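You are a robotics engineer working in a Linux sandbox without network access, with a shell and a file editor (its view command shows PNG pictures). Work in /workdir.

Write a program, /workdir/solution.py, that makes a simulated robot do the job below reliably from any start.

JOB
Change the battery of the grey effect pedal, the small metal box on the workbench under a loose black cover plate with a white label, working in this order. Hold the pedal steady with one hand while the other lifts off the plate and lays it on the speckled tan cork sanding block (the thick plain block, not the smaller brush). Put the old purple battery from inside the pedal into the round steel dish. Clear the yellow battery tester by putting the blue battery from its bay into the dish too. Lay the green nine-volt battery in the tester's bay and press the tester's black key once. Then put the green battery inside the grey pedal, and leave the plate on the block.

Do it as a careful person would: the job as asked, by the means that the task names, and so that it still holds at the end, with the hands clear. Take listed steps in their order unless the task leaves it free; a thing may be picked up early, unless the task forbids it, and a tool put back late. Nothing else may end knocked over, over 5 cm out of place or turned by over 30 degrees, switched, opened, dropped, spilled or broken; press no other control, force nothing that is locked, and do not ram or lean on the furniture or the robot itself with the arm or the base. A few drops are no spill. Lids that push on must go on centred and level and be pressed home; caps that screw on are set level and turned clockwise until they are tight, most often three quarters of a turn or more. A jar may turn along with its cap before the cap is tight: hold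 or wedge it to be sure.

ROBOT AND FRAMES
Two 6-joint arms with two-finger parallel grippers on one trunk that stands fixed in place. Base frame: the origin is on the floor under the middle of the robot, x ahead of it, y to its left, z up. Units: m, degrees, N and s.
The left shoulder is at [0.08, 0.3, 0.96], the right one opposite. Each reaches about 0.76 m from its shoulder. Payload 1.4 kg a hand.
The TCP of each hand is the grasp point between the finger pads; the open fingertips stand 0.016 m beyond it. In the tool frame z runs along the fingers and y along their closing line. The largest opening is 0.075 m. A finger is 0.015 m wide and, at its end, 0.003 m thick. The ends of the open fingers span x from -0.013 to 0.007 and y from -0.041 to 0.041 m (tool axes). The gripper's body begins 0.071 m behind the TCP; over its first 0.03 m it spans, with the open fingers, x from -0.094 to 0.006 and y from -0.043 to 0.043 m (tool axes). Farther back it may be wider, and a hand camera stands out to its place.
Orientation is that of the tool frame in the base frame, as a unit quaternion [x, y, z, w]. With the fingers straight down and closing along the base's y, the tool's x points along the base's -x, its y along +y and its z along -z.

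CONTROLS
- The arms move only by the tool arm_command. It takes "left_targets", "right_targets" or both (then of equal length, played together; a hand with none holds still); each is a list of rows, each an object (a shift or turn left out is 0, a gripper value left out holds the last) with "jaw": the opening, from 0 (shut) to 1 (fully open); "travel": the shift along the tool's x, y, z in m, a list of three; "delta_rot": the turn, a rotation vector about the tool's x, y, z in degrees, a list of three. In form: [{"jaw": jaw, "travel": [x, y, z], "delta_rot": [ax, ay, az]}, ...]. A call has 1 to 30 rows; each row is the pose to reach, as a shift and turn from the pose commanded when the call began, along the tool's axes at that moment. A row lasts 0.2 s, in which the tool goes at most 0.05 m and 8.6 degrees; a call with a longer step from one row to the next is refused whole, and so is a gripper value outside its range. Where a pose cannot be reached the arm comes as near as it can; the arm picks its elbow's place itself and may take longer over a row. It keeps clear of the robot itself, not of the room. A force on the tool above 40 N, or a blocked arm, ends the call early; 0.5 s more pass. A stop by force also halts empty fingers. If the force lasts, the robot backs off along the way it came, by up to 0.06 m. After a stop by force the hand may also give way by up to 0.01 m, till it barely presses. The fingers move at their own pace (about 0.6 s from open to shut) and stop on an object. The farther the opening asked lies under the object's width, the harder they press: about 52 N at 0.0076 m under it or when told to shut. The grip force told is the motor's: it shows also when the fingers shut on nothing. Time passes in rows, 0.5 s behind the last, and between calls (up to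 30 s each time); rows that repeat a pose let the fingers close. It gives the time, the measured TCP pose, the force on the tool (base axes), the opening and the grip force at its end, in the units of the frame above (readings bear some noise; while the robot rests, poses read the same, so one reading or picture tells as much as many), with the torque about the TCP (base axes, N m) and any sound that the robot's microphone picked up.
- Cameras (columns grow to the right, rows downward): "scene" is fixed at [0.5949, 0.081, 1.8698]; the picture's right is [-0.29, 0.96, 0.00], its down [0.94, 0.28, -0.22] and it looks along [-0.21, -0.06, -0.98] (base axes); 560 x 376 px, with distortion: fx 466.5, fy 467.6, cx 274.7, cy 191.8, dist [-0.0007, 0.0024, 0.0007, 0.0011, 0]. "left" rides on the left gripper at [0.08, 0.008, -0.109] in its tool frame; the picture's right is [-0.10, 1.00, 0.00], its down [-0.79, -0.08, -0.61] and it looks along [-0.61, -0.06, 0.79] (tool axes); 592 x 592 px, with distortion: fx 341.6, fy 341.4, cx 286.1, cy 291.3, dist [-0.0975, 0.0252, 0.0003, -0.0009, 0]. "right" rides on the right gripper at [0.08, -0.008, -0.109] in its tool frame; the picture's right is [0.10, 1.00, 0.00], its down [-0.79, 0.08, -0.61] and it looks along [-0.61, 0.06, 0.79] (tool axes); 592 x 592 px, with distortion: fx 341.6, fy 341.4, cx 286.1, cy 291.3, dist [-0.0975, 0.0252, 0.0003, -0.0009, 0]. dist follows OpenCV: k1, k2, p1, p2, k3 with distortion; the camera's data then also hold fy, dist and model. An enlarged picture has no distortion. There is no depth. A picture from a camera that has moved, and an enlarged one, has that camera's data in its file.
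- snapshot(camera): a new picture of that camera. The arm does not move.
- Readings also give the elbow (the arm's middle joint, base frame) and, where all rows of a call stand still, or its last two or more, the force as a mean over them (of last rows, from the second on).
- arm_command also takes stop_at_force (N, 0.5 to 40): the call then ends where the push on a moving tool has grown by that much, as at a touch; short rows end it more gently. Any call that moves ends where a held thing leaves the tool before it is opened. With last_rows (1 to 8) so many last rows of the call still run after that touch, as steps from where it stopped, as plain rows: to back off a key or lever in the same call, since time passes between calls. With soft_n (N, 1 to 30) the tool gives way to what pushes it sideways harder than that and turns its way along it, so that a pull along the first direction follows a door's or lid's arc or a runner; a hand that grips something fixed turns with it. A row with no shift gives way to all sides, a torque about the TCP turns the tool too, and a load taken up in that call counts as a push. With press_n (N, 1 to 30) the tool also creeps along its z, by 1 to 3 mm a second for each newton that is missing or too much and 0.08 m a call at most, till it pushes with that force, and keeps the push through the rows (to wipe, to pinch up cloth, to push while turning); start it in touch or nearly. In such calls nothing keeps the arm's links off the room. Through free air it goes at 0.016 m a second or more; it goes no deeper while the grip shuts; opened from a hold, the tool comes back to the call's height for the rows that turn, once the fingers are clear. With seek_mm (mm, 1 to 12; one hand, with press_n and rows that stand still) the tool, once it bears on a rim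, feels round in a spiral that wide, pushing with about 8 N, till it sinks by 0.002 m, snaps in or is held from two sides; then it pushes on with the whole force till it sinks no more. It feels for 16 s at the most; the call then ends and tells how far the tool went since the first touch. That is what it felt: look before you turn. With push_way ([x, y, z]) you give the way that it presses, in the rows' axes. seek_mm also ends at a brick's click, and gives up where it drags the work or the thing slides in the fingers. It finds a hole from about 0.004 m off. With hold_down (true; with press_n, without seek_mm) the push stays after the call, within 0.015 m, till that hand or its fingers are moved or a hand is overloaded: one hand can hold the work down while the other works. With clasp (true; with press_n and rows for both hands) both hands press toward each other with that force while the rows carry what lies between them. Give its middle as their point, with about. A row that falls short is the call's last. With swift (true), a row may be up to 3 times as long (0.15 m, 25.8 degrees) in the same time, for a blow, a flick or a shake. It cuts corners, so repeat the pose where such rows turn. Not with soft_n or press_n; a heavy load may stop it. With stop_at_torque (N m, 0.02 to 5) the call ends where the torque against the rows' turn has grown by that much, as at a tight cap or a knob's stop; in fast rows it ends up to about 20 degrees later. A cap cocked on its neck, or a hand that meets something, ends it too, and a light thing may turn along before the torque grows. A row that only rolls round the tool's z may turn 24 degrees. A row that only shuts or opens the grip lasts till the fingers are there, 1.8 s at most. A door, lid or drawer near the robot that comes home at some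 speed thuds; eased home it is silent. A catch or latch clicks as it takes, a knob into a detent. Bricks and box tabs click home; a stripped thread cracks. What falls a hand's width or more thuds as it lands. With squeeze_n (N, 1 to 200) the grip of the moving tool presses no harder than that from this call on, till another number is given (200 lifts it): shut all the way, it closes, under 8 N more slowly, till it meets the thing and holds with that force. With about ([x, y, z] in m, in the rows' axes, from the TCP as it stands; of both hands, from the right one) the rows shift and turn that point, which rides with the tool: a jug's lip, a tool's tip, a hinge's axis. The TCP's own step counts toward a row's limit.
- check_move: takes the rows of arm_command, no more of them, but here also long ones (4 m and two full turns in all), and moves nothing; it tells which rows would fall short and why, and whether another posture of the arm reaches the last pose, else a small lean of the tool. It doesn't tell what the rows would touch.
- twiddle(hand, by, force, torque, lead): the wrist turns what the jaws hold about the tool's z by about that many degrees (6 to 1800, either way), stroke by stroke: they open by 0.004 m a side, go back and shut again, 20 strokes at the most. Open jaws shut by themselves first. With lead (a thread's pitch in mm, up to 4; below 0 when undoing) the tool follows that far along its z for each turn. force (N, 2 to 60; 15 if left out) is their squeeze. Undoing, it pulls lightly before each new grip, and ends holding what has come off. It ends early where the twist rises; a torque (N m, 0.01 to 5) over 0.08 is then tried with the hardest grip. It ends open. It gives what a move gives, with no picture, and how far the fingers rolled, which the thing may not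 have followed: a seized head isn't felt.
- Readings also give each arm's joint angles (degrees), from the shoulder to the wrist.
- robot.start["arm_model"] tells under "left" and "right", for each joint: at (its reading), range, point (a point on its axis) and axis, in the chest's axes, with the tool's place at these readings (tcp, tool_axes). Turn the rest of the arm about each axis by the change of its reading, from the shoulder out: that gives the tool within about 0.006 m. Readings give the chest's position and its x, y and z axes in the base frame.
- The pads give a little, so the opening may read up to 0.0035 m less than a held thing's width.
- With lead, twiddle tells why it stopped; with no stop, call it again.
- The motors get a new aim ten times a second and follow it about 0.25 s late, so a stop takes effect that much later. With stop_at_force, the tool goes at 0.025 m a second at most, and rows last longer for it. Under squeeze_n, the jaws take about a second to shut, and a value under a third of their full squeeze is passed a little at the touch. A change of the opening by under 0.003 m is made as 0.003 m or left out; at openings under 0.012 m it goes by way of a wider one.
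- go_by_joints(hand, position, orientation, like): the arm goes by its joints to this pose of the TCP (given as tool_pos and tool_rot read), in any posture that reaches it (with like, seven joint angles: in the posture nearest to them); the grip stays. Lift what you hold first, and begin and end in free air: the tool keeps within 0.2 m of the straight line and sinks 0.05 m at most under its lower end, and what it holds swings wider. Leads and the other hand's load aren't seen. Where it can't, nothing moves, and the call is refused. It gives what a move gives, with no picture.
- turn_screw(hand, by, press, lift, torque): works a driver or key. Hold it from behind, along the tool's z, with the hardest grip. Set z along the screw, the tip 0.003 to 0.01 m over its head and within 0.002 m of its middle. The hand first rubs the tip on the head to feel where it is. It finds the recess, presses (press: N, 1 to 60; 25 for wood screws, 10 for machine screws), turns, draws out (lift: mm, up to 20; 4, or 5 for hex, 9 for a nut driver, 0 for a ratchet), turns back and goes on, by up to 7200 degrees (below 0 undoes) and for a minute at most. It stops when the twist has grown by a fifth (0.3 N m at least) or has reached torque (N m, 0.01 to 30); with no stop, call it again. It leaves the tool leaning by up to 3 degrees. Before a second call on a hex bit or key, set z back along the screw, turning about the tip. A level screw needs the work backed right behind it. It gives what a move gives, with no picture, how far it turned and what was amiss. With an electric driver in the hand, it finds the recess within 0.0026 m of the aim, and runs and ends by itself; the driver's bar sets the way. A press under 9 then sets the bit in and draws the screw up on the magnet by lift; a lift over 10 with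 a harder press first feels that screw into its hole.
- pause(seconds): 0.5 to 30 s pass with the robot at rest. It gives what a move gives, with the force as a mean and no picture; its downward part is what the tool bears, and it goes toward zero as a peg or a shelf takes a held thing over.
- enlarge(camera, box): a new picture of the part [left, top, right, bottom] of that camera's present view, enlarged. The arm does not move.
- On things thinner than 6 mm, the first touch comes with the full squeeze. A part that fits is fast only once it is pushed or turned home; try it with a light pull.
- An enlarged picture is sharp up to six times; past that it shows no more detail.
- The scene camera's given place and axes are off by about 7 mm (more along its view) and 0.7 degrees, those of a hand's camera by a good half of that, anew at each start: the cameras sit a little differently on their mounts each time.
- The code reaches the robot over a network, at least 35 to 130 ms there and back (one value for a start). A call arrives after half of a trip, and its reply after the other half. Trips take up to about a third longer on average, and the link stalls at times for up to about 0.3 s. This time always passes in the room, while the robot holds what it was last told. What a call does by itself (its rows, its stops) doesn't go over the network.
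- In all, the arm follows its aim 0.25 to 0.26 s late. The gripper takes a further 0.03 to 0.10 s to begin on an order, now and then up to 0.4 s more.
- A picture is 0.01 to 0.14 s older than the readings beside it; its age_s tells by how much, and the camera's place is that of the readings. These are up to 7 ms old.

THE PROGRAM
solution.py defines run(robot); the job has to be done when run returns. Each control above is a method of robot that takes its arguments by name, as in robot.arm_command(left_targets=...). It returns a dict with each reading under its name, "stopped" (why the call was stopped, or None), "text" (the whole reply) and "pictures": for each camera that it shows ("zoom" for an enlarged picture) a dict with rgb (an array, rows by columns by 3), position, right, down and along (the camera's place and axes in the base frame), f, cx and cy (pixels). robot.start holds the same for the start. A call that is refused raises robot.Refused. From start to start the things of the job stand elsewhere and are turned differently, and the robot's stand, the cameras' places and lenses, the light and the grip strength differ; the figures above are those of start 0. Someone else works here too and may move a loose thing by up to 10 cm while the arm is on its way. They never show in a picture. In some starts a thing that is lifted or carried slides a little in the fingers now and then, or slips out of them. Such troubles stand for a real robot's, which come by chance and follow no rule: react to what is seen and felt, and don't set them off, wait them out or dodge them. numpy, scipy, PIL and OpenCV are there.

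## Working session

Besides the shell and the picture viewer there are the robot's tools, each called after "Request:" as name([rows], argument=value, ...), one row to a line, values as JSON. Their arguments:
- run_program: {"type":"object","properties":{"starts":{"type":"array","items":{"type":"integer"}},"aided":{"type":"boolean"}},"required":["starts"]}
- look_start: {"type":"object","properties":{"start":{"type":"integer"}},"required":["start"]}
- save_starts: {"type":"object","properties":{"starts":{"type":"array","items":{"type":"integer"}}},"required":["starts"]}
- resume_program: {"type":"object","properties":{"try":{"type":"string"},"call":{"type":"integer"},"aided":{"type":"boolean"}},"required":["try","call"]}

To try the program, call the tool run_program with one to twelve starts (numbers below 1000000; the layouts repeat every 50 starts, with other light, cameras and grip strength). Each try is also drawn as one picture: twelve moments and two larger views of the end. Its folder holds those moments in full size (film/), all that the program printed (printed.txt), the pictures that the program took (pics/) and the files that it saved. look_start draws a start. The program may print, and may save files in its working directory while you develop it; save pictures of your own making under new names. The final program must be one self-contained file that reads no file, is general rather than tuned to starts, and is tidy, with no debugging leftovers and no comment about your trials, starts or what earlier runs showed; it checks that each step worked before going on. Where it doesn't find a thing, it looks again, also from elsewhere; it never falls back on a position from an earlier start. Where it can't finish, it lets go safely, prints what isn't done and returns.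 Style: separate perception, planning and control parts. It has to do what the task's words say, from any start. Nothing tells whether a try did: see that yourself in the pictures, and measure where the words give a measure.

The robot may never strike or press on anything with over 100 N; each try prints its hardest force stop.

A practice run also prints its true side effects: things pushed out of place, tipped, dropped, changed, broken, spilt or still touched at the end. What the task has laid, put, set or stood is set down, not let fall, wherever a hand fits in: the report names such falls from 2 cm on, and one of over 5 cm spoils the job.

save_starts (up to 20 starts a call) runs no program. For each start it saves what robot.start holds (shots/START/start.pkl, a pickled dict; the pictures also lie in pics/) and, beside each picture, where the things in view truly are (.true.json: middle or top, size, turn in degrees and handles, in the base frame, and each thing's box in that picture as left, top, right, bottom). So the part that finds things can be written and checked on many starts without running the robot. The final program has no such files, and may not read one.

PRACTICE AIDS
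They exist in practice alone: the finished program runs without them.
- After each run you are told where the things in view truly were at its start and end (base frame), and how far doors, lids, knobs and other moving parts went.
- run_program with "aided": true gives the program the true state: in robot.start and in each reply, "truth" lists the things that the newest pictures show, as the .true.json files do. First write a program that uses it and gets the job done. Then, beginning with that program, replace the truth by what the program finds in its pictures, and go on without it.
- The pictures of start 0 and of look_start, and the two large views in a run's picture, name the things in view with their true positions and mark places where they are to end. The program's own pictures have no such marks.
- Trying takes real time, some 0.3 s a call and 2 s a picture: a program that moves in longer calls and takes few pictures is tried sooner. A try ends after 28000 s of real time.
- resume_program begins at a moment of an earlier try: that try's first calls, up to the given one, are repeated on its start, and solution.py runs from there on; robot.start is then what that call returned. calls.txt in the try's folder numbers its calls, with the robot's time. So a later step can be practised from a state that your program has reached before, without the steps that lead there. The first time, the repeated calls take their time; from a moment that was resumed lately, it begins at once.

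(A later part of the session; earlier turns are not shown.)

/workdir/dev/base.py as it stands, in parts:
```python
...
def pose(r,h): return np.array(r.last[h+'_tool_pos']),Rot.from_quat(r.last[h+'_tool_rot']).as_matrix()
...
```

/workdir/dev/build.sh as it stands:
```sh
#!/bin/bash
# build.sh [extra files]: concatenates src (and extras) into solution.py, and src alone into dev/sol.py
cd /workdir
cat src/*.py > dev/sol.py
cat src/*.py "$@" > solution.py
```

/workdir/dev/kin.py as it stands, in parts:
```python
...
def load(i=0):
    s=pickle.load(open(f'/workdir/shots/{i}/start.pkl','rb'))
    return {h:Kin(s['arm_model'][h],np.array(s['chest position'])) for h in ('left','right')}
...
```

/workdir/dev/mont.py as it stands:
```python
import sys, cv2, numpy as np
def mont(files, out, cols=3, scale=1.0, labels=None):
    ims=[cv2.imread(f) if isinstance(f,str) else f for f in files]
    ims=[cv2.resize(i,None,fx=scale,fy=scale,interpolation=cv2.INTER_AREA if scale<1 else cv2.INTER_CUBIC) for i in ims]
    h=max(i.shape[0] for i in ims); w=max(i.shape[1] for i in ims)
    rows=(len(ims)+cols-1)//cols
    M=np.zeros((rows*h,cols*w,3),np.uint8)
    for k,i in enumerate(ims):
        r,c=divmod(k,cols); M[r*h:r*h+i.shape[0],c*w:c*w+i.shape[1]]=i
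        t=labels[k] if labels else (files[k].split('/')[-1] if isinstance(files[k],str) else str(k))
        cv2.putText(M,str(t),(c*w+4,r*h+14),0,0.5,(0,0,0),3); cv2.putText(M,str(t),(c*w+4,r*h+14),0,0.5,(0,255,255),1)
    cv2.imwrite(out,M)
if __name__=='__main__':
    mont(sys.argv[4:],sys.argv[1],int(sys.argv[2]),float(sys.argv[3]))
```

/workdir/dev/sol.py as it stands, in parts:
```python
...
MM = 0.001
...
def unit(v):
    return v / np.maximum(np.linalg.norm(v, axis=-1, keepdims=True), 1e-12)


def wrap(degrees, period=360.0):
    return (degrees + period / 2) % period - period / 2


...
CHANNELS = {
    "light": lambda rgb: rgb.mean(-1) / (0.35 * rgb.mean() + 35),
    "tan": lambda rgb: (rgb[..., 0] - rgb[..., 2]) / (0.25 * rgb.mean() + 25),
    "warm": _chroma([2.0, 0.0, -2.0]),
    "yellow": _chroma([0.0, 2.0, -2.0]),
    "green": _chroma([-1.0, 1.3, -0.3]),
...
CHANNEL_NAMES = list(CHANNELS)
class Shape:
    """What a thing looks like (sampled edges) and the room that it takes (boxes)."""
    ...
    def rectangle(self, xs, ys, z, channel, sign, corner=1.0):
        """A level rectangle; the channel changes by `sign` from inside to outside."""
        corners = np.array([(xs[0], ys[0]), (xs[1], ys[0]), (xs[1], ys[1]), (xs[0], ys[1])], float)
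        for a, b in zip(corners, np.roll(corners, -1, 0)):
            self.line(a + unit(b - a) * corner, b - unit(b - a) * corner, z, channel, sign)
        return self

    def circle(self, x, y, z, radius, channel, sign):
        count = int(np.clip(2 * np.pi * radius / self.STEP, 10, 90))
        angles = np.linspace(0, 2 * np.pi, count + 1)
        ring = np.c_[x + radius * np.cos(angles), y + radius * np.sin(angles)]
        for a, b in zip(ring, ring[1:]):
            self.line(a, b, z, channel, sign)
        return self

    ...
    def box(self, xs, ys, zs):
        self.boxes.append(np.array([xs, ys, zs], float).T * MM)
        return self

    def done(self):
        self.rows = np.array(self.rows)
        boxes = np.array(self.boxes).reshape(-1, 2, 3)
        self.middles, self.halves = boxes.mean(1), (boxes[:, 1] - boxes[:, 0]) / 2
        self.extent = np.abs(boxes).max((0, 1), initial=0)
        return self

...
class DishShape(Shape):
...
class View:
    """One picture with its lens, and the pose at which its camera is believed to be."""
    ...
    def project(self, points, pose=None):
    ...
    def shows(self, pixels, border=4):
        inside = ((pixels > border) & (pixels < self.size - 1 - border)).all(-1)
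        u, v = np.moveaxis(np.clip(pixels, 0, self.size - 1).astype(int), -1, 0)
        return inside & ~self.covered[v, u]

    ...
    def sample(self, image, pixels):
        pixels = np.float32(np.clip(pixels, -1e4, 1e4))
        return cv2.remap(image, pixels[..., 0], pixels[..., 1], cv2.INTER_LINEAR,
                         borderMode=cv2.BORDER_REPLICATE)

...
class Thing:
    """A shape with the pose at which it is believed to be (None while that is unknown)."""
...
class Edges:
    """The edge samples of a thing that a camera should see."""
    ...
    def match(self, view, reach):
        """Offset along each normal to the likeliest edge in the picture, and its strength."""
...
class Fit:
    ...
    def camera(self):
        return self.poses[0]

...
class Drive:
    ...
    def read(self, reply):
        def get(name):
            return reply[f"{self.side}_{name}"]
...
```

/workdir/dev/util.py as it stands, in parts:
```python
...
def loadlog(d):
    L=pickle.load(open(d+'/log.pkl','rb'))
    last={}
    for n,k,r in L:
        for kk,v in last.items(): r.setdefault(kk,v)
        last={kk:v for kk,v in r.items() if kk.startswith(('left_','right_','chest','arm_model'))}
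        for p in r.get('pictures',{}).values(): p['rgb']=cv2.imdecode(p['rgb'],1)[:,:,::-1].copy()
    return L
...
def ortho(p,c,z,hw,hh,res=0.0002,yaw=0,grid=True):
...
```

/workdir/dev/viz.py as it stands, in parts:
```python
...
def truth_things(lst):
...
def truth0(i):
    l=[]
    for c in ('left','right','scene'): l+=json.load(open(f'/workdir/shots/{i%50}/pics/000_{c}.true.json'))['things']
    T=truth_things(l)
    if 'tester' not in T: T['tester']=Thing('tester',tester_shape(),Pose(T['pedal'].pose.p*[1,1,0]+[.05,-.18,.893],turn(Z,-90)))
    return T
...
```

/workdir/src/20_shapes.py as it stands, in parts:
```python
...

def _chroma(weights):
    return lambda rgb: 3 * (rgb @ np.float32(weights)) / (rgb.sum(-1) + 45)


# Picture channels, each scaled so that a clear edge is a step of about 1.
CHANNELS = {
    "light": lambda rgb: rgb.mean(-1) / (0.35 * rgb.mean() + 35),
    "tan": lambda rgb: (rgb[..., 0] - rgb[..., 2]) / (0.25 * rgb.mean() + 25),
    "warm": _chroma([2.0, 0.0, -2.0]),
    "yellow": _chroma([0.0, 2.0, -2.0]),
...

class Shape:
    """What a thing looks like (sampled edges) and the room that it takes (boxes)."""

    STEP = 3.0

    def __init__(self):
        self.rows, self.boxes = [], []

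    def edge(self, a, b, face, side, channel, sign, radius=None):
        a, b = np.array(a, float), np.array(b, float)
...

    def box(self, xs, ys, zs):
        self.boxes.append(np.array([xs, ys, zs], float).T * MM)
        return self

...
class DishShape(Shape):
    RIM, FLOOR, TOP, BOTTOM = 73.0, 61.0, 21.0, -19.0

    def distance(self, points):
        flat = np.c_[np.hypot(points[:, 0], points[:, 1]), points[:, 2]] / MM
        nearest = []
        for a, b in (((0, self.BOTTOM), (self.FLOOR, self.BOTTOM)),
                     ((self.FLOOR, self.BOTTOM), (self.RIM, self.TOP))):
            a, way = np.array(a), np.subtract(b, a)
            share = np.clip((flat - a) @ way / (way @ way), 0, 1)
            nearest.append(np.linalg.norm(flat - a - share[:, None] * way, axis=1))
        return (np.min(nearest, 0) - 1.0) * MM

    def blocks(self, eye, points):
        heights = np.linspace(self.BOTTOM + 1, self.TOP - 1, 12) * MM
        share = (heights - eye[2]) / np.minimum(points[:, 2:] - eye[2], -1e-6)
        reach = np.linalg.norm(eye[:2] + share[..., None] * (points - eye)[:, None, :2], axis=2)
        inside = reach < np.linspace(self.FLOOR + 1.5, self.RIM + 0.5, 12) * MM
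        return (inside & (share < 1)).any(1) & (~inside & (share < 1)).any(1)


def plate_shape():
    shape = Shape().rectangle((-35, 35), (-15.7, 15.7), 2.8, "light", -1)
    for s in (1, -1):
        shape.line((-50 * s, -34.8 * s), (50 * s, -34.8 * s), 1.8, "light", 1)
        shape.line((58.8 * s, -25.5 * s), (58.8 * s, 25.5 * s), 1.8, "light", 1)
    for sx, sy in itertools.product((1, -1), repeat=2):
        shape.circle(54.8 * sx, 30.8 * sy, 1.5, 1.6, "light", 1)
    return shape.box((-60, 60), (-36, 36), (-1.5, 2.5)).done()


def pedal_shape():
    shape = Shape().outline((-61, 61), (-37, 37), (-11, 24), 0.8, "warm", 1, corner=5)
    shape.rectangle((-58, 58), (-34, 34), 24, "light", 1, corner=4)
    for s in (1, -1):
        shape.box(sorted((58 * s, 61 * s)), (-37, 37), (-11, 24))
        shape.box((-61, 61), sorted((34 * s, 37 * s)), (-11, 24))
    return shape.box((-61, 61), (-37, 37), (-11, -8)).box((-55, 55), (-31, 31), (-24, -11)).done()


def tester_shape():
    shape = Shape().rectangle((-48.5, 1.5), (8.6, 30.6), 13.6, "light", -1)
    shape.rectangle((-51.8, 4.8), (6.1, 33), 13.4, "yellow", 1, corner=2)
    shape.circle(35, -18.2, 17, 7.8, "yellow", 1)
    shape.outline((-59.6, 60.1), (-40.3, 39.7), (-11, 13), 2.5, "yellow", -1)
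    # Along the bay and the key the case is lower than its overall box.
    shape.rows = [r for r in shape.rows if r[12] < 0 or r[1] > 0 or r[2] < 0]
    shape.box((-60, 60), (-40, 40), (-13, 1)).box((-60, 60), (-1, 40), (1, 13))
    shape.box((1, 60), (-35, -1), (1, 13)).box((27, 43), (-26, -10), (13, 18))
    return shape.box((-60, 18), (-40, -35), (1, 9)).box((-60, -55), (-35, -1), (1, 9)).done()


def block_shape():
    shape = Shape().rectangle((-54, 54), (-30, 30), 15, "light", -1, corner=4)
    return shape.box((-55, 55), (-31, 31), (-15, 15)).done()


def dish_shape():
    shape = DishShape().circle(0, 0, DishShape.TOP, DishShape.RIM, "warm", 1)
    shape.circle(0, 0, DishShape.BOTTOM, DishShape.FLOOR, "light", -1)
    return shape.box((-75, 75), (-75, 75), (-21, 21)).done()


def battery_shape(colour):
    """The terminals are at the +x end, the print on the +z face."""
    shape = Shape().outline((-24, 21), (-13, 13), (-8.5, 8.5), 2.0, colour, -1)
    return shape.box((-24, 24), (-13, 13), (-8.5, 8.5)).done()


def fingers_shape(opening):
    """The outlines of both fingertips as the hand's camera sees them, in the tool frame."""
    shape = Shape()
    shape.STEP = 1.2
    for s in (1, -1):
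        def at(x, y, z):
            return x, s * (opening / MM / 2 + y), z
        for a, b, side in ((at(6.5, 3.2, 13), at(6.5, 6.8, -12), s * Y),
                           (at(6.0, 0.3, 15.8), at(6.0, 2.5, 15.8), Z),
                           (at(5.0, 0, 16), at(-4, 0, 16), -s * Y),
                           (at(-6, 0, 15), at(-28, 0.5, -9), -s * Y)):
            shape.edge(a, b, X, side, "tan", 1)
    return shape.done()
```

View /workdir/view/a.png

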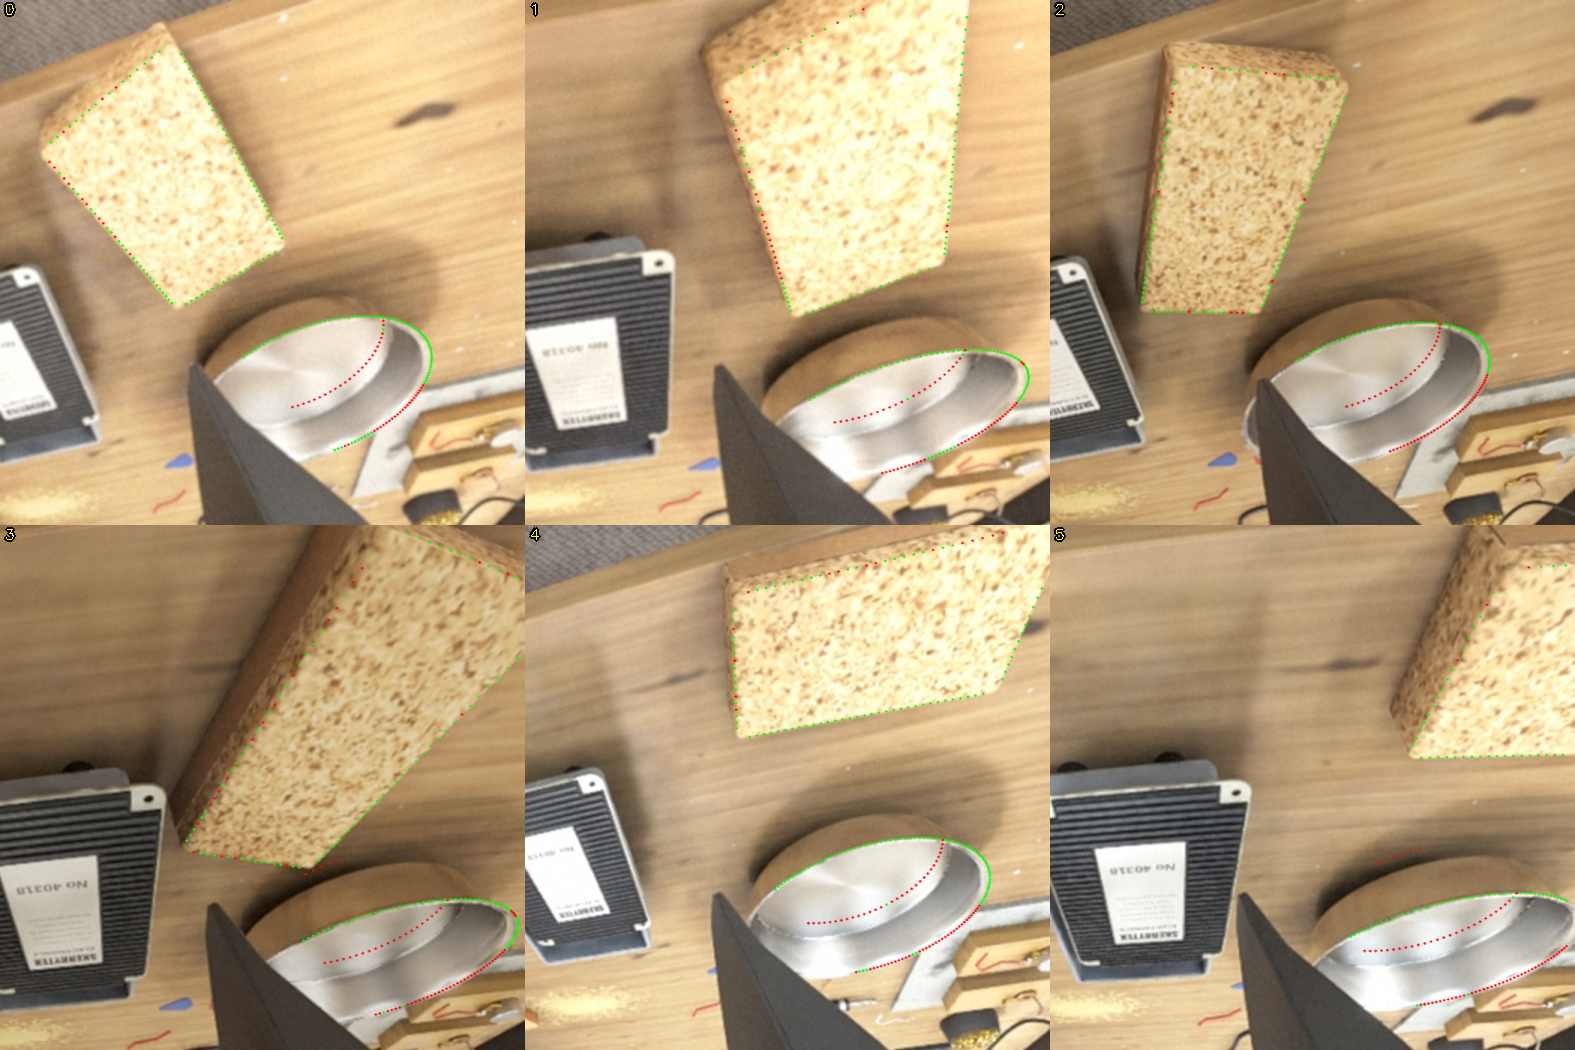

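```bash
cd /workdir; cat > dev/t11.py <<'E'
from viz import *
np.set_printoptions(suppress=True,linewidth=200,precision=2)
D=pickle.load(open('dev/d008.pkl','rb')); V=[]
for d in ('008_start0','008_start5','008_start13'):
    L=loadlog('runs/'+d); TT=truth_things(L[0][2]['truth']); TT={**truth0(int(d[9:])),**TT}
    K,rows=D[d,'left']; snaps=[r for n,k,r in L if n=='snapshot' and k['camera']=='left']
    for i in (0,1,2,3):
        v=View(snaps[i]['pictures']['left']); v.pose=rows[i][3]
        cv2.fillPoly(m:=np.zeros((592,592),np.uint8),[np.int32([(0,592),(0,430),(190,235),(222,245),(225,430),(365,430),(360,230),(390,225),(592,430),(592,592)])],1); v.covered=m>0
        V.append((v,TT))
def score(shape,name):
    t=0;n=0
    for v,TT in V:
        e=Edges(v,v.pose,Thing(name,shape,TT[name].pose))
        if len(e):
            o,s=e.match(v,2); t+=(s*np.exp(-.5*o**2)).sum(); n+=len(e)
    return round(t/n,2)
for z in(19,20,21,22): print('rim',z,[(r,float(score(DishShape().circle(0,0,z,r,'warm',1).box((0,1),(0,1),(0,1)).done(),'dish'))) for r in(72,73,74,75,76,77)])
DishShape.RIM=75;DishShape.FLOOR=69
for z in(-20,-18): print('floor',z,[(r,float(score(DishShape().circle(0,0,z,r,'light',-1).box((0,1),(0,1),(0,1)).done(),'dish'))) for r in(64,66,67,68,69,70,71,72)])
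import sol
sol.CHANNELS['cork']=lambda rgb: cv2.morphologyEx(sol.CHANNELS['light'](rgb),cv2.MORPH_CLOSE,cv2.getStructuringElement(cv2.MORPH_ELLIPSE,(7,7))); sol.CHANNEL_NAMES.append('cork')
for ch in('light','cork'):
  for z in(14,15): print(ch,z,[(d,float(score(Shape().rectangle((-55+d,55-d),(-31+d,31-d),z,ch,-1,corner=4).box((0,1),(0,1),(0,1)).done(),'block'))) for d in(-1,0,.5,1,1.5,2,3,8)])
E
python3 dev/t11.py; cd shots; python3 - <<'E'
import json,collections
c=collections.defaultdict(list)
for i in range(40):
    T={}
    for cam in('left','right','scene'):
        for t in json.load(open(f'{i}/pics/000_{cam}.true.json'))['things']: T[t['name']]=t
    P=T['grey effect pedal']['centre']
    for n,t in T.items():
        if 'centre' in t: c[n].append((round(t['centre'][0]-P[0],3),round(t['centre'][1]-P[1],3),t.get('foot_top_z',[0,0])[1],tuple(t.get('size',()))))
for n,v in c.items():
    u=sorted(set(v)); 
    if min(abs(x[1]) for x in u)<.45 and min(x[0] for x in u)<.25: print(n,len(v),len(u),u[:1], u[-1:] if len(u)>1 else '')
print(sorted(set((a,b) for a,b,*_ in c['steel parts dish'])))
E
```

```text
rim 19 [(72, 0.25), (73, 0.33), (74, 0.32), (75, 0.24), (76, 0.17), (77, 0.15)]
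rim 20 [(72, 0.12), (73, 0.26), (74, 0.45), (75, 0.5), (76, 0.38), (77, 0.26)]
rim 21 [(72, 0.08), (73, 0.16), (74, 0.36), (75, 0.64), (76, 0.65), (77, 0.43)]
rim 22 [(72, 0.15), (73, 0.2), (74, 0.3), (75, 0.46), (76, 0.55), (77, 0.5)]
floor -20 [(64, 0.08), (66, 0.14), (67, 0.15), (68, 0.13), (69, 0.09), (70, 0.09), (71, 0.09), (72, 0.09)]
floor -18 [(64, 0.16), (66, 0.15), (67, 0.12), (68, 0.11), (69, 0.1), (70, 0.1), (71, 0.09), (72, 0.09)]
light 14 [(-1, 0.24), (0, 0.6), (0.5, 0.63), (1, 0.53), (1.5, 0.38), (2, 0.28), (3, 0.2), (8, 0.19)]
light 15 [(-1, 0.21), (0, 0.41), (0.5, 0.43), (1, 0.44), (1.5, 0.46), (2, 0.42), (3, 0.27), (8, 0.16)]
cork 14 [(-1, 0.18), (0, 0.57), (0.5, 0.64), (1, 0.57), (1.5, 0.42), (2, 0.28), (3, 0.15), (8, 0.04)]
cork 15 [(-1, 0.17), (0, 0.4), (0.5, 0.44), (1, 0.44), (1.5, 0.45), (2, 0.43), (3, 0.25), (8, 0.04)]
grey effect pedal 40 1 [(0.0, 0.0, 0.928, (0.122, 0.074, 0.048))] 
pedal base plate 40 1 [(-0.025, 0.006, 0.931, (0.12, 0.072, 0.003))] 
sanding block 40 40 [(-0.104, 0.231, 0.91, (0.11, 0.062, 0.03))] [(-0.029, 0.111, 0.91, (0.11, 0.062, 0.03))]
old nine-volt battery 40 1 [(0.028, -0.001, 0.913, (0.048, 0.026, 0.017))] 
steel parts dish 40 10 [(0.053, 0.162, 0.922, (0.15, 0.146, 0.042))] [(0.087, 0.124, 0.922, (0.15, 0.146, 0.042))]
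blue nine-volt battery 40 1 [(0.032, -0.155, 0.911, (0.048, 0.026, 0.017))] 
green nine-volt battery 40 40 [(-0.113, -0.146, 0.897, (0.048, 0.026, 0.017))] [(0.004, -0.066, 0.897, (0.048, 0.026, 0.017))]
battery test key 40 1 [(0.032, -0.215, 0, ())] 
battery tester 38 1 [(0.05, -0.18, 0.906, (0.12, 0.08, 0.026))] 
grey pedal jack 24 1 [(-0.024, -0.039, 0, ())] 
pot holding block 26 1 [(0.205, 0.325, 0.904, (0.09, 0.05, 0.018))] 
volume pot 24 1 [(0.205, 0.34, 0.916, (0.034, 0.025, 0.026))] 
desoldering wick 31 1 [(0.221, 0.184, 0.888, (0.075, 0.04, 0.008))] 
red plectrum 22 1 [(0.194, 0.115, 0.881, (0.022, 0.026, 0.001))] 
red hookup wire 21 1 [(0.205, 0.308, 0.912, (0.042, 0.034, 0.008))] 
scorched soldering board 15 1 [(0.245, 0.335, 0.886, (0.17, 0.18, 0.006))] 
spare guitar neck 15 1 [(0.208, -0.439, 0.906, (0.66, 0.077, 0.026))] 
blue plectrum 13 1 [(0.19, 0.079, 0.881, (0.022, 0.026, 0.001))] 
[(0.053, 0.162), (0.067, 0.15), (0.067, 0.165), (0.069, 0.288), (0.07, 0.155), (0.071, 0.17), (0.072, 0.195), (0.079, 0.156), (0.08, 0.17), (0.087, 0.124)]
```

```bash
cd /workdir; cat > dev/t12.py <<'E'
from viz import *
from util import ortho
np.set_printoptions(suppress=True,linewidth=200,precision=2)
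ims=[]
for i in range(0,40,2):
    s=pickle.load(open(f'shots/{i}/start.pkl','rb')); p=s['pictures']['scene']
    ims.append(ortho(p,(0.48,0),0.9,0.42,0.26,0.0022,yaw=-90,grid=False))
mont(ims,'view/a.png',4,1,[str(i) for i in range(0,40,2)])
E
python3 dev/t12.py
```

```text
(no output)
```

View /workdir/view/a.png

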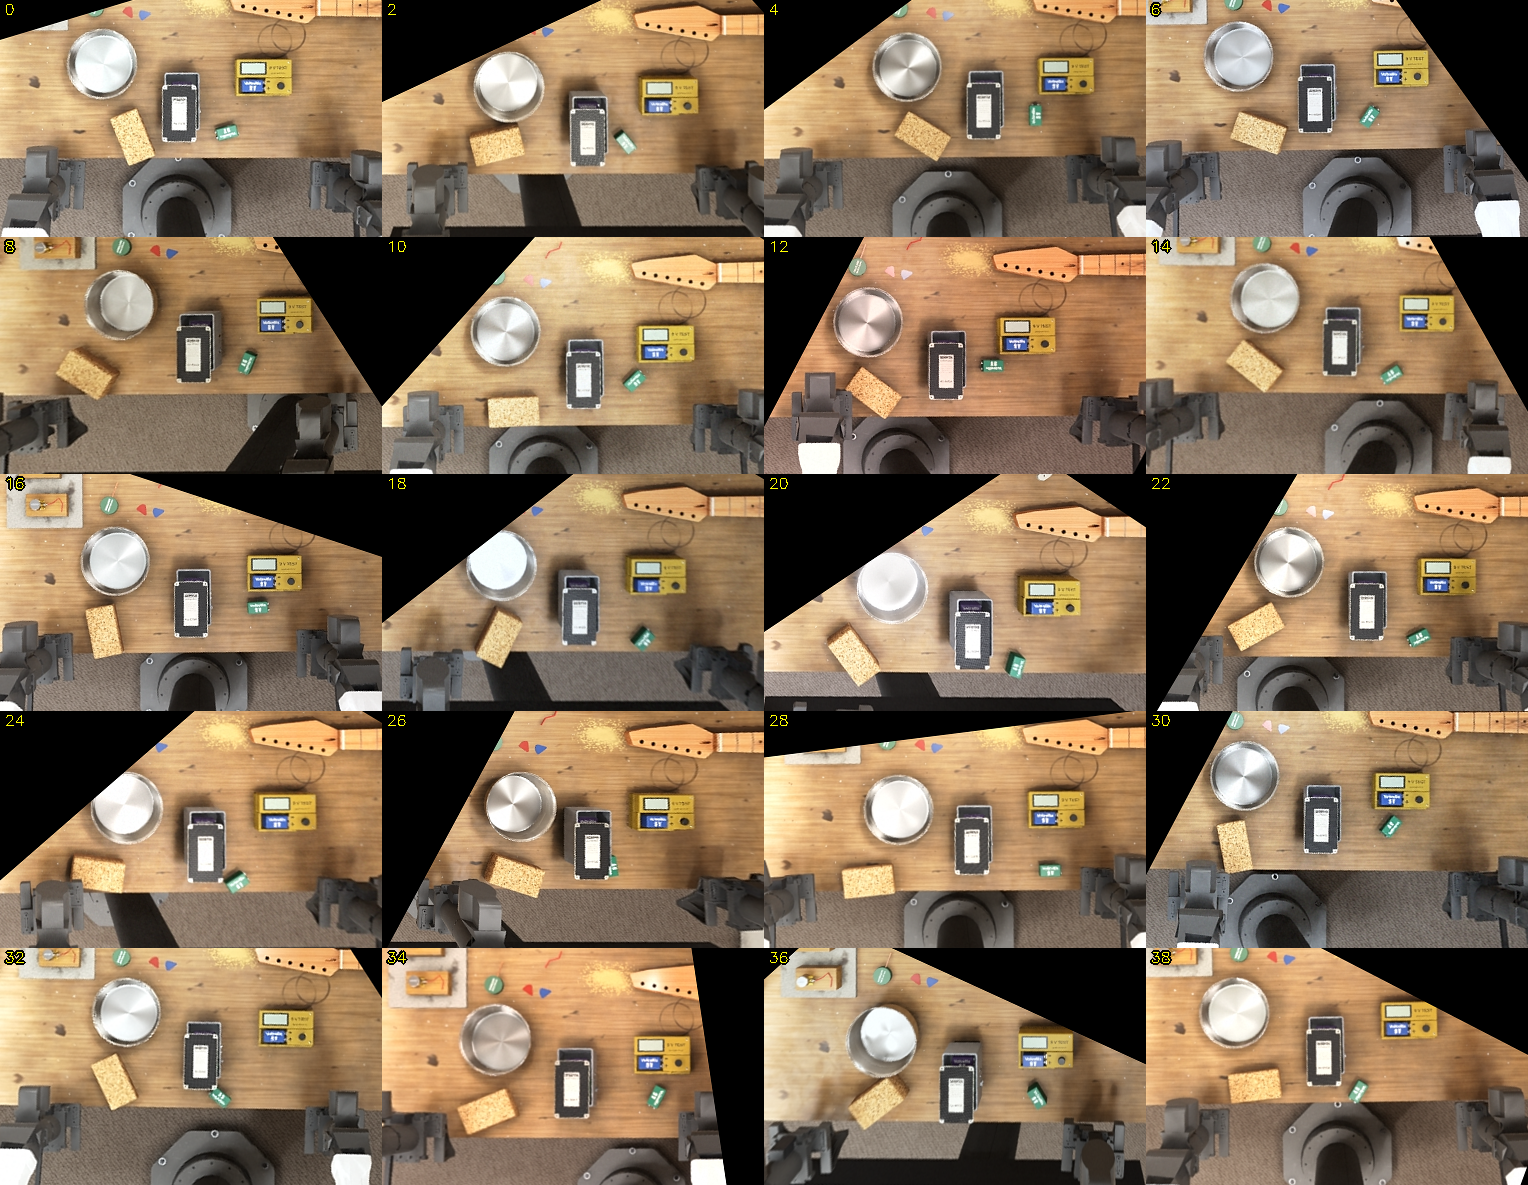

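```bash
cd /workdir; cat > dev/t13.py <<'E'
from viz import *
from util import ortho
D=pickle.load(open('dev/d008.pkl','rb')); ims=[]
def pic(r,h,cam):
    p=dict(r['pictures'][h]); p['position']=cam.p; p['right'],p['down'],p['along']=cam.R.T; return p
for d,idx in (('008_start0',(0,)),('008_start5',(0,8)),('008_start13',(0,8))):
    L=loadlog('runs/'+d); TT=truth_things(L[0][2]['truth']); TT={**truth0(int(d[9:])),**TT}
    K,rows=D[d,'right']; snaps=[r for n,k,r in L if n=='snapshot' and k['camera']=='right']
    for i in idx:
        g=TT['green'].pose; ims.append(ortho(pic(snaps[i],'right',rows[i][3]),g.p,0.897,.045,.035,.00018,g.yaw))
for i in (1,2,4,5):
    g=TT['blue'].pose; ims.append(ortho(pic(snaps[i],'right',rows[i][3]),g.p,0.906,.045,.035,.00018,g.yaw))
mont(ims,'view/a.png',3)
E
python3 dev/t13.py
```

```text
(no output)
```

View /workdir/view/a.png

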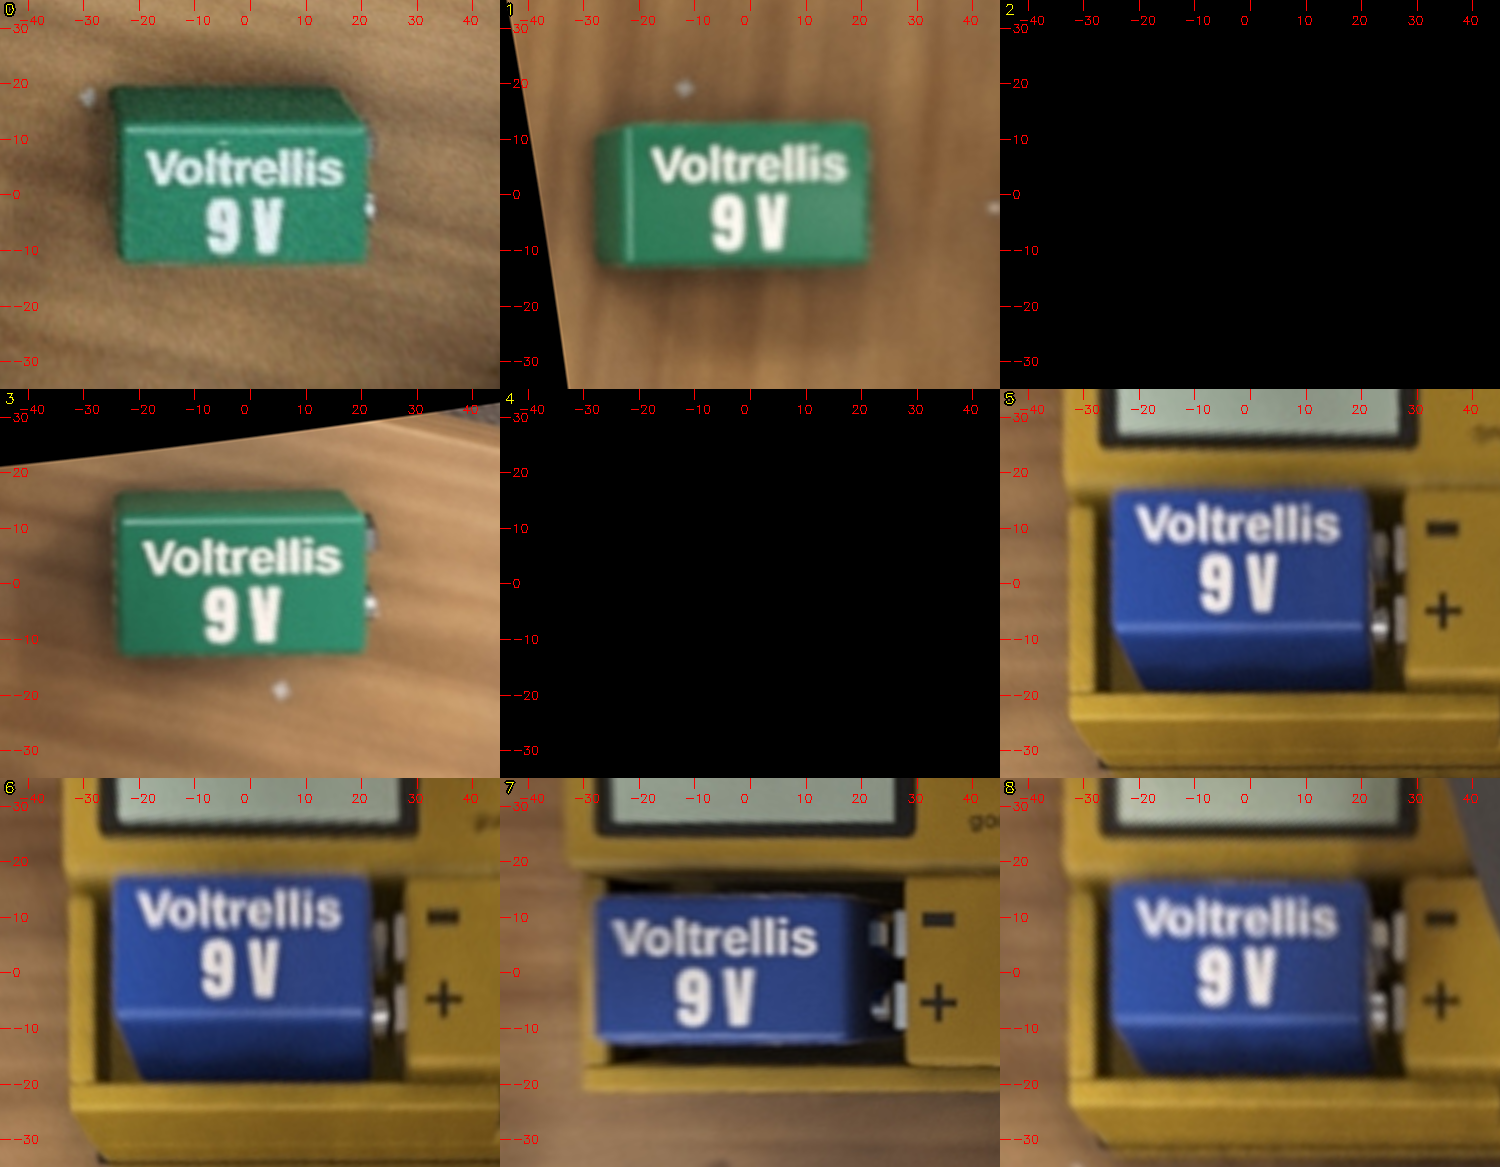

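```bash
cd /workdir; python3 - <<'E'
s=open('src/20_shapes.py').read()
s=s.replace('''def _chroma(weights):
    return lambda rgb: 3 * (rgb @ np.float32(weights)) / (rgb.sum(-1) + 45)

''','''def _chroma(weights):
    return lambda rgb: 3 * (rgb @ np.float32(weights)) / (rgb.sum(-1) + 45)


def _light(rgb):
    return rgb.mean(-1) / (0.35 * rgb.mean() + 35)

''')
s=s.replace('''    "light": lambda rgb: rgb.mean(-1) / (0.35 * rgb.mean() + 35),
    "tan": lambda rgb: (rgb[..., 0] - rgb[..., 2]) / (0.25 * rgb.mean() + 25),
''','''    "light": _light,
    "cork": lambda rgb: cv2.morphologyEx(_light(rgb), cv2.MORPH_CLOSE,
                                         cv2.getStructuringElement(cv2.MORPH_ELLIPSE, (7, 7))),
    "backdrop": lambda rgb: (2 * rgb[..., 0] - rgb[..., 2]) / (0.7 * rgb.mean() + 70),
''')
s=s.replace('''    """What a thing looks like (sampled edges) and the room that it takes (boxes)."""''','''    """What a thing looks like (edges, patches on its top) and the room that it takes (boxes)."""''')
s=s.replace("self.rows, self.boxes = [], []","self.rows, self.patches, self.boxes = [], [], []")
s=s.replace('''    def box(self, xs''','''    def patch(self, look, weight, area, hole=None):
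        """Part of the top view that has (weight > 0) or lacks a look; areas test x, y."""
        self.patches.append((look, weight, area, hole or (lambda x, y: x != x)))
        return self

    def box(self, xs''')
s=s.replace("class Shape:",'''def within(xs, ys):
    return lambda x, y: (x >= xs[0]) & (x <= xs[1]) & (y >= ys[0]) & (y <= ys[1])


def around(half_x, half_y):
    return within((-half_x, half_x), (-half_y, half_y))


def disc(radius):
    return lambda x, y: np.hypot(x, y) <= radius


class Shape:''')
s=s.replace("73.0, 61.0, 21.0, -19.0","75.0, 67.0, 21.0, -19.0")
s=s.replace("(np.min(nearest, 0) - 1.0)","(np.min(nearest, 0) - 1.5)")
s=s.replace('''    return shape.box((-60, 60), (-36, 36), (-1.5, 2.5)).done()''','''    shape.patch("dark", 0.7, around(56, 32), around(38, 19)).patch("dark", -0.5, around(33, 13))
    shape.patch("pale", 0.3, around(33, 13)).patch("dark", -0.3, around(70, 46), around(62, 38))
    return shape.box((-60, 60), (-36, 36), (-1.5, 1.5)).done()''')
s=s.replace('''    return shape.box((-61, 61), (-37, 37), (-11, -8))''','''    shape.patch("wood", -1, around(59, 35)).patch("wood", 1, around(78, 54), around(66, 42))
    shape.box((-32, -16), (-43, -37), (-10, 6))
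    return shape.box((-61, 61), (-37, 37), (-11, -8))''')
s=s.replace('''    shape.box((-60, 60), (-40, 40), (-13, 1))''','''    shape.patch("yellow", 1, around(58, 38), within((-56, 6), (-36, 34)))
    shape.patch("yellow", -0.5, within((-50, 3), (7, 32)))
    shape.patch("yellow", -0.7, around(72, 52), around(63, 43))
    shape.box((-60, 60), (-40, 40), (-13, 1))''')
s=s.replace('''rectangle((-54, 54), (-30, 30), 15, "light", -1, corner=4)
''','''rectangle((-54.5, 54.5), (-30.5, 30.5), 14, "cork", -1, corner=4)
    shape.patch("speckled", 1, around(52, 28)).patch("speckled", -1, around(70, 46), around(59, 35))
''')
s=s.replace('''DishShape.RIM, "warm", 1)
    shape.circle(0, 0, DishShape.BOTTOM, DishShape.FLOOR, "light", -1)
''','''DishShape.RIM + 0.5, "warm", 1)
    shape.patch("pale", 1, disc(72)).patch("pale", -1, disc(92), disc(78))
''')
s=s.replace('''2.0, colour, -1)
''','''2.0, colour, -1)
    shape.patch(colour, 1.3, within((-23, 20), (-12, 12)))
    shape.patch(colour, -1.3, within((-34, 31), (-23, 23)), within((-26, 23), (-15, 15)))
''')
s=s.replace('X, side, "tan", 1)','X, side, "backdrop", 1)')
open('src/20_shapes.py','w').write(s)
E
cat > src/32_search.py <<'E'
# ======================================================================================
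# Perception: finding a thing anywhere on the bench
# ======================================================================================

def ramp(values, low, high):
    return np.clip((values - low) / (high - low), 0, 1)


class Overhead:
    """A picture redrawn as a map of a level plane (rows along x, columns along y)."""

    CORNER, CELLS, CELL = np.array([0.20, -0.48]), (260, 480), 2 * MM

    def __init__(self, view, camera, z):
        fine = np.stack(np.indices(2 * np.array(self.CELLS)), -1) * self.CELL / 2 + self.CORNER
        points = np.concatenate([fine - self.CELL / 4, np.full(fine.shape[:2] + (1,), z)], -1)
        pixels = view.project(points, camera)
        sight = unit(points - camera.p)
        self.valid = view.shows(pixels) & (sight @ camera.R[:, 2] > 0.3) & (sight[..., 2] < -0.2)
        self.rgb, self.z = view.sample(view.rgb, pixels), z
        self._looks = {}

    def _coarse(self, image):
        return cv2.resize(np.float32(image), self.CELLS[::-1], interpolation=cv2.INTER_AREA)

    def look(self, name):
        """How much each cell has of a look, from 0 to 1."""
        if name not in self._looks:
            self._looks[name] = self._coarse(self._look(name) * self.valid)
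        return self._looks[name]

    def _look(self, name):
        if name == "valid":
            return self.valid
        rgb = cv2.GaussianBlur(self.rgb, (0, 0), 1.0)
        if name in ("green", "blue", "purple"):
            return ramp(CHANNELS[name](rgb), 0.12, 0.4)
        warm, yellow, light = CHANNELS["warm"](rgb), CHANNELS["yellow"](rgb), rgb.mean(-1)
        bench = self.valid & (warm > 0.7)
        if not bench.any():
            return np.zeros_like(light)
        wood_warm, wood_yellow, wood_light = (np.median(v[bench]) for v in (warm, yellow, light))
        tan, light = ramp(warm / wood_warm, 0.45, 0.7), light / wood_light
        if name == "yellow":
            return ramp(yellow - wood_yellow, 0.35, 0.7)
        if name == "wood":
            return tan * ramp(yellow - wood_yellow, 0.7, 0.35)
        if name == "dark":
            return ramp(light, 0.9, 0.65) * (1 - tan)
        if name == "pale":
            return ramp(light, 0.55, 0.85) * (1 - tan)
        blue = cv2.GaussianBlur(self.rgb[..., 1:].mean(-1), (0, 0), 0.8) / wood_light
        bends = [np.abs(cv2.filter2D(blue, -1, np.outer(*k))) for k in itertools.permutations(
            ([0, 0, 0, 1, 0, 0, 0], [-1, 0, 0, 2, 0, 0, -1]))]
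        rough = cv2.medianBlur(np.float32(cv2.blur(np.minimum(*bends), (5, 5))), 5)
        return ramp(rough / np.median(rough[bench]), 1.5, 3.5) * tan * ramp(light, 0.6, 0.9)

    def spots(self, shape, count=3):
        """The places where the shape's patches fit best: (score, x, y, yaw), best first."""
        reach = int(np.linalg.norm(shape.extent[:2]) / self.CELL) + 12
        u, v = np.mgrid[-reach:reach + 1, -reach:reach + 1] * self.CELL / MM
        best, yaws = np.full(self.CELLS, -1.0, np.float32), np.zeros(self.CELLS)
        for yaw in range(0, shape.period, 10):
            c, s = math.cos(math.radians(yaw)), math.sin(math.radians(yaw))
            score = 0.0
            for look, weight, area, hole in shape.patches:
                mask = np.float32(area(c * u + s * v, c * v - s * u) & ~hole(c * u + s * v, c * v - s * u))
                total, seen = (cv2.filter2D(self.look(n), -1, mask / mask.sum(),
                                            borderType=cv2.BORDER_CONSTANT) for n in (look, "valid"))
                score = score + weight * total / np.maximum(seen, 0.7 if weight > 0 else 0.2)
            yaws[score > best] = yaw
            best = np.maximum(best, score)
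        found = []
        for _ in range(count):
            i, j = np.unravel_index(best.argmax(), best.shape)
            found.append((float(best[i, j]), *(self.CORNER + self.CELL * np.array([i, j])), yaws[i, j]))
            cv2.circle(best, (int(j), int(i)), int(shape.extent[1] / self.CELL) + 4, -1.0, -1)
        return found


E
python3 - <<'E'
s=open('/workdir/src/20_shapes.py').read()
s=s.replace('''    def __init__(self):
        self.rows, self.patches, self.boxes = [], [], []''','''    def __init__(self, period=180):
        """`period`: the turn (degrees) after which the top view is about the same again."""
        self.rows, self.patches, self.boxes, self.period = [], [], [], period''')
s=s.replace("shape = Shape().rectangle((-48.5","shape = Shape(360).rectangle((-48.5").replace("DishShape().circle","DishShape(1).circle")
open('/workdir/src/20_shapes.py','w').write(s)
E
cat > dev/t14.py <<'E'
from viz import *
import time
np.set_printoptions(suppress=True,linewidth=200,precision=2)
for i in range(40):
    s=pickle.load(open(f'shots/{i}/start.pkl','rb')); v=View(s['pictures']['scene']); TT=truth0(i); o=[]; t0=time.time()
    for n in('plate','tester','block','dish','green','blue'):
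        if n not in TT: o.append(n+' none'); continue
        T=TT[n]; sp=Overhead(v,v.pose,T.pose.p[2]+T.shape.extent[2]).spots(T.shape)
        d=[np.hypot(x-T.pose.p[0],y-T.pose.p[1]) for _,x,y,_ in sp]; k=int(np.argmin(d))
        other=max([x[0] for x,dd in zip(sp,d) if dd>.06],default=0)
        o.append(f"{n[:2]} {sp[k][0]:.2f}/{other:.2f} {d[k]*1e3:3.0f} {wrap(sp[k][3]-T.pose.yaw,T.shape.period):4.0f}"+('!' if k or d[k]>.035 else ' '))
    print(f'{i:2d}',' | '.join(o),round(time.time()-t0,1))
E
dev/build.sh; python3 dev/t14.py
```

```text
 0 pl 0.91/0.57   8    0  | te 0.78/0.70   7    0  | bl 0.86/0.00   6   -2  | di 0.96/0.48   6   -0  | gr 0.69/0.00   8   -4  | bl 0.95/0.00   5    0  5.6
 1 pl 0.89/0.61   8    0  | te 0.69/0.69  11    0  | bl 0.83/0.00  10   -2  | di 0.95/0.52   8    0  | gr 0.32/0.00  11   87! | bl 0.95/0.40   8    0  5.6
 2 pl 0.69/0.54  11    0  | te 0.58/0.54  16    0  | bl 0.92/0.52  13   -4  | di 0.95/0.65  11   -0  | gr 0.22/0.00  17    1  | bl 0.81/0.00  13    0  5.9
 3 pl 0.90/0.60   5    0  | te 0.46/0.43  16   10  | bl 0.88/0.00   7    4  | di 0.84/0.51   7   -0  | gr 0.77/0.00   9    5  | bl 0.95/0.00  11    0  5.8
 4 pl 0.91/0.63   5    0  | te 0.78/0.00  12    0  | bl 0.92/0.00   4    2  | di 0.95/0.66   4    0  | gr 0.94/0.00   8    0  | bl 0.44/0.00   9  -80! 6.5
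 5 pl 0.90/0.62  14    0  | te 0.72/0.00  13    0  | bl 0.92/0.61  15   -1  | di 0.94/0.45  11   -0  | gr 0.40/0.52  11    4! | bl 1.00/0.00  16    0  6.4
 6 pl 0.90/0.65  19    0  | te 0.79/0.58  24    0  | bl 0.92/0.00  17    0  | di 0.96/0.51  19   -0  | gr 0.36/0.00  20    5! | bl 1.06/0.00  23    0  4.7
 7 pl 0.90/0.49   1    0  | te 0.74/0.72   3    0  | bl 0.50/0.46  28   84  | di 0.95/0.53   0   -0  | gr 0.77/0.40   6    5  | bl 0.87/0.00   5    0  5.1
 8 pl 0.88/0.58   9    0  | te 0.57/0.56  10    0  | bl 0.78/0.00  11    3  | di 0.90/0.58   9   -0  | gr 0.95/0.53  10    3  | bl 0.91/0.41   5    0  5.3
 9 pl 0.89/0.56  18    0  | te 0.67/0.00  20    0  | bl 0.94/0.53  14    2  | di 0.94/0.45  13   -0  | gr 0.39/0.00  17   13! | bl 0.46/0.00  18  -80! 5.3
10 pl 0.90/0.59  16    0  | te 0.78/0.72  12    0  | bl 0.53/0.42  18   -2  | di 0.95/0.37  16   -0  | gr 0.93/0.00  16   -3  | bl 1.02/0.00  14    0  6.0
11 pl 0.90/0.60   8    0  | te 0.76/0.00  16    0  | bl 0.73/0.43   1   -4  | di 0.96/0.45   7   -0  | gr 0.63/0.00  12    0  | bl 0.42/0.00  10  -80! 5.6
12 pl 0.91/0.69   9    0  | te 0.69/0.64   6    0  | bl 0.92/0.58  10   -3  | di 0.94/0.39   6   -0  | gr 0.79/0.00   7    0  | bl 0.94/0.00   4    0  5.6
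13 pl 0.90/0.59  10    0  | te 0.73/0.00  12    0  | bl 0.97/0.62  13    2  | di 0.94/0.44  12   -0  | gr 0.37/0.60   8   -3! | bl 0.46/0.00   7    0! 5.8
14 pl 0.90/0.59   4    0  | te 0.76/0.75   4    0  | bl 0.78/0.00   4   -2  | di 0.95/0.58   4   -0  | gr 0.79/0.00   7   -3  | bl 1.00/0.42   6    0  7.4
15 pl 0.91/0.55  15    0  | te 0.75/0.70  13    0  | bl 0.50/0.34  16    2  | di 0.96/0.58  15   -0  | gr 0.88/0.46  17   -4  | bl 1.05/0.00  16    0  8.1
16 pl 0.90/0.57  14    0  | te 0.72/0.00  19    0  | bl 0.92/0.00   8   -1  | di 0.95/0.51  12   -0  | gr 0.85/0.43  19   -3  | bl 0.39/0.00   5    0! 8.1
17 pl 0.90/0.52   6    0  | te 0.60/0.53  10    0  | bl 0.92/0.00  11    0  | di 0.95/0.59  13   -0  | gr 0.64/0.52  13    4  | bl 0.94/0.44   7    0  7.0
18 pl 0.71/0.59  14  -10  | te 0.65/0.00  24    0  | bl 0.91/0.55  14   -4  | di 0.77/0.52  12   -0  | gr 0.42/0.00  14  -80! | bl 0.53/0.00   4    0! 6.6
19 pl 0.88/0.59  12    0  | te 0.54/0.52  11    0  | bl 0.61/0.50  14    4  | di 0.87/0.55  16    0  | gr 0.81/0.38  12    2  | bl 0.76/0.00  11    0  7.3
20 pl 0.81/0.56   8    0  | te 0.62/0.63   6    0! | bl 0.49/0.54  16   -7! | di 0.40/0.43  15   -0! | gr 0.96/0.00   4   -4  | bl 0.95/0.00   2    0  7.7
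21 pl 0.88/0.68  21    0  | te 0.56/0.56  22    0! | bl 0.89/0.56  22    4  | di 0.91/0.53  20   -0  | gr 0.87/0.54  19    2  | bl 0.94/0.00  19    0  7.5
22 pl 0.90/0.58   9    0  | te 0.78/0.00  14    0  | bl 0.92/0.55   7    1  | di 0.95/0.44   9   -0  | gr 0.87/0.00  11    4  | bl 0.45/0.00  11  -80! 6.1
23 pl 0.89/0.67   9    0  | te 0.62/0.58   6    0  | bl 0.63/0.56   8   -4  | di 0.94/0.49   8   -0  | gr 0.84/0.47   7    3  | bl 0.99/0.00   8    0  6.7
24 pl 0.79/0.60   8    0  | te 0.64/0.66   4    0! | bl 0.77/0.51   5   -2  | di 0.93/0.56   5    0  | gr 0.65/0.00   4   -2  | bl 0.89/0.00   1    0  6.7
25 pl 0.91/0.55  21    0  | te 0.74/0.67  16    0  | bl 0.86/0.46  23    2  | di 0.94/0.44  21   -0  | gr 0.44/0.00  14  -15! | bl 0.97/0.00  18    0  7.5
26 pl 0.86/0.61   2    0  | te 0.57/0.00  10    0! | bl 0.85/0.56   2    8  | di 0.97/0.64   3    0  | gr 0.52/0.00   1    1  | bl 0.46/0.00   7    0! 5.4
27 pl 0.89/0.56  18    0  | te 0.61/0.59  10    0  | bl 0.61/0.55  20    0  | di 0.86/0.56  20   -0  | gr 0.60/0.55   5   76! | bl 0.53/0.00  15   80! 5.7
28 pl 0.91/0.62  22    0  | te 0.73/0.67  22    0  | bl 0.79/0.59  21    4  | di 0.95/0.53  20    0  | gr 0.33/0.00  14  -81! | bl 0.42/0.00   7  -10! 4.9
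29 pl 0.88/0.55  14    0  | te 0.74/0.76  15    0! | bl 0.72/0.57  24   -3  | di 0.91/0.58  18   -0  | gr 0.91/0.59  14    0  | bl 1.00/0.00  10    0  5.3
30 pl 0.90/0.65   9    0  | te 0.77/0.00  14    0  | bl 0.90/0.50   5   -1  | di 0.94/0.39   4   -0  | gr 1.01/0.00  13   -2  | bl 0.46/0.00   8    0! 5.4
31 pl 0.90/0.51  20    0  | te 0.75/0.72  18    0  | bl 0.93/0.51  19   -1  | di 0.93/0.44  15   -0  | gr 0.39/0.00  19   -5! | bl 0.52/0.00   5  -10! 6.7
32 pl 0.89/0.55  10    0  | te 0.72/0.67   8    0  | bl 0.77/0.50  10    4  | di 0.96/0.59  12   -0  | gr 0.84/0.34   7   -2  | bl 1.01/0.00   8    0  5.1
33 pl 0.90/0.65  10    0  | te 0.79/0.73   4    0  | bl 0.89/0.49  12   -2  | di 0.95/0.37  10    0  | gr 0.94/0.00   8    3  | bl 1.14/0.00   4    0  5.6
34 pl 0.90/0.53  19    0  | te 0.73/0.72  15    0  | bl 0.82/0.53  19   -2  | di 0.92/0.50  18   -0  | gr 0.47/0.35   3   67! | bl 0.90/0.00  16    0  5.5
35 pl 0.86/0.54  10    0  | te 0.64/0.67   2    0! | bl 0.88/0.00   8    2  | di 0.98/0.49   8   -0  | gr 0.96/0.00   4   -3  | bl 1.01/0.42   2    0  5.8
36 pl 0.88/0.62   1    0  | te 0.32/0.31  12   10  | bl 0.79/0.00   6    2  | di 0.93/0.45   0   -0  | gr 0.85/0.40   6   -2  | bl 0.89/0.38   4    0  6.9
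37 pl 0.91/0.59  17    0  | te 0.40/0.42  10   10! | bl 0.56/0.00  13   -1  | di 0.46/0.56 263   -0! | gr 0.81/0.00   4   29  | bl 0.88/0.00   7    0  6.4
38 pl 0.91/0.60  11    0  | te 0.76/0.71  15    0  | bl 0.84/0.00   9    4  | di 0.96/0.39   7    0  | gr 0.54/0.00  11    3  | bl 0.90/0.00  13    0  6.3
39 pl 0.56/0.58 256  -40! | te 0.28/0.26   8   10  | bl 0.59/0.00  14    5  | di 0.66/0.45  23   -0  | gr 0.81/0.74   7   31  | bl 0.59/0.73   9    0! 6.7
```

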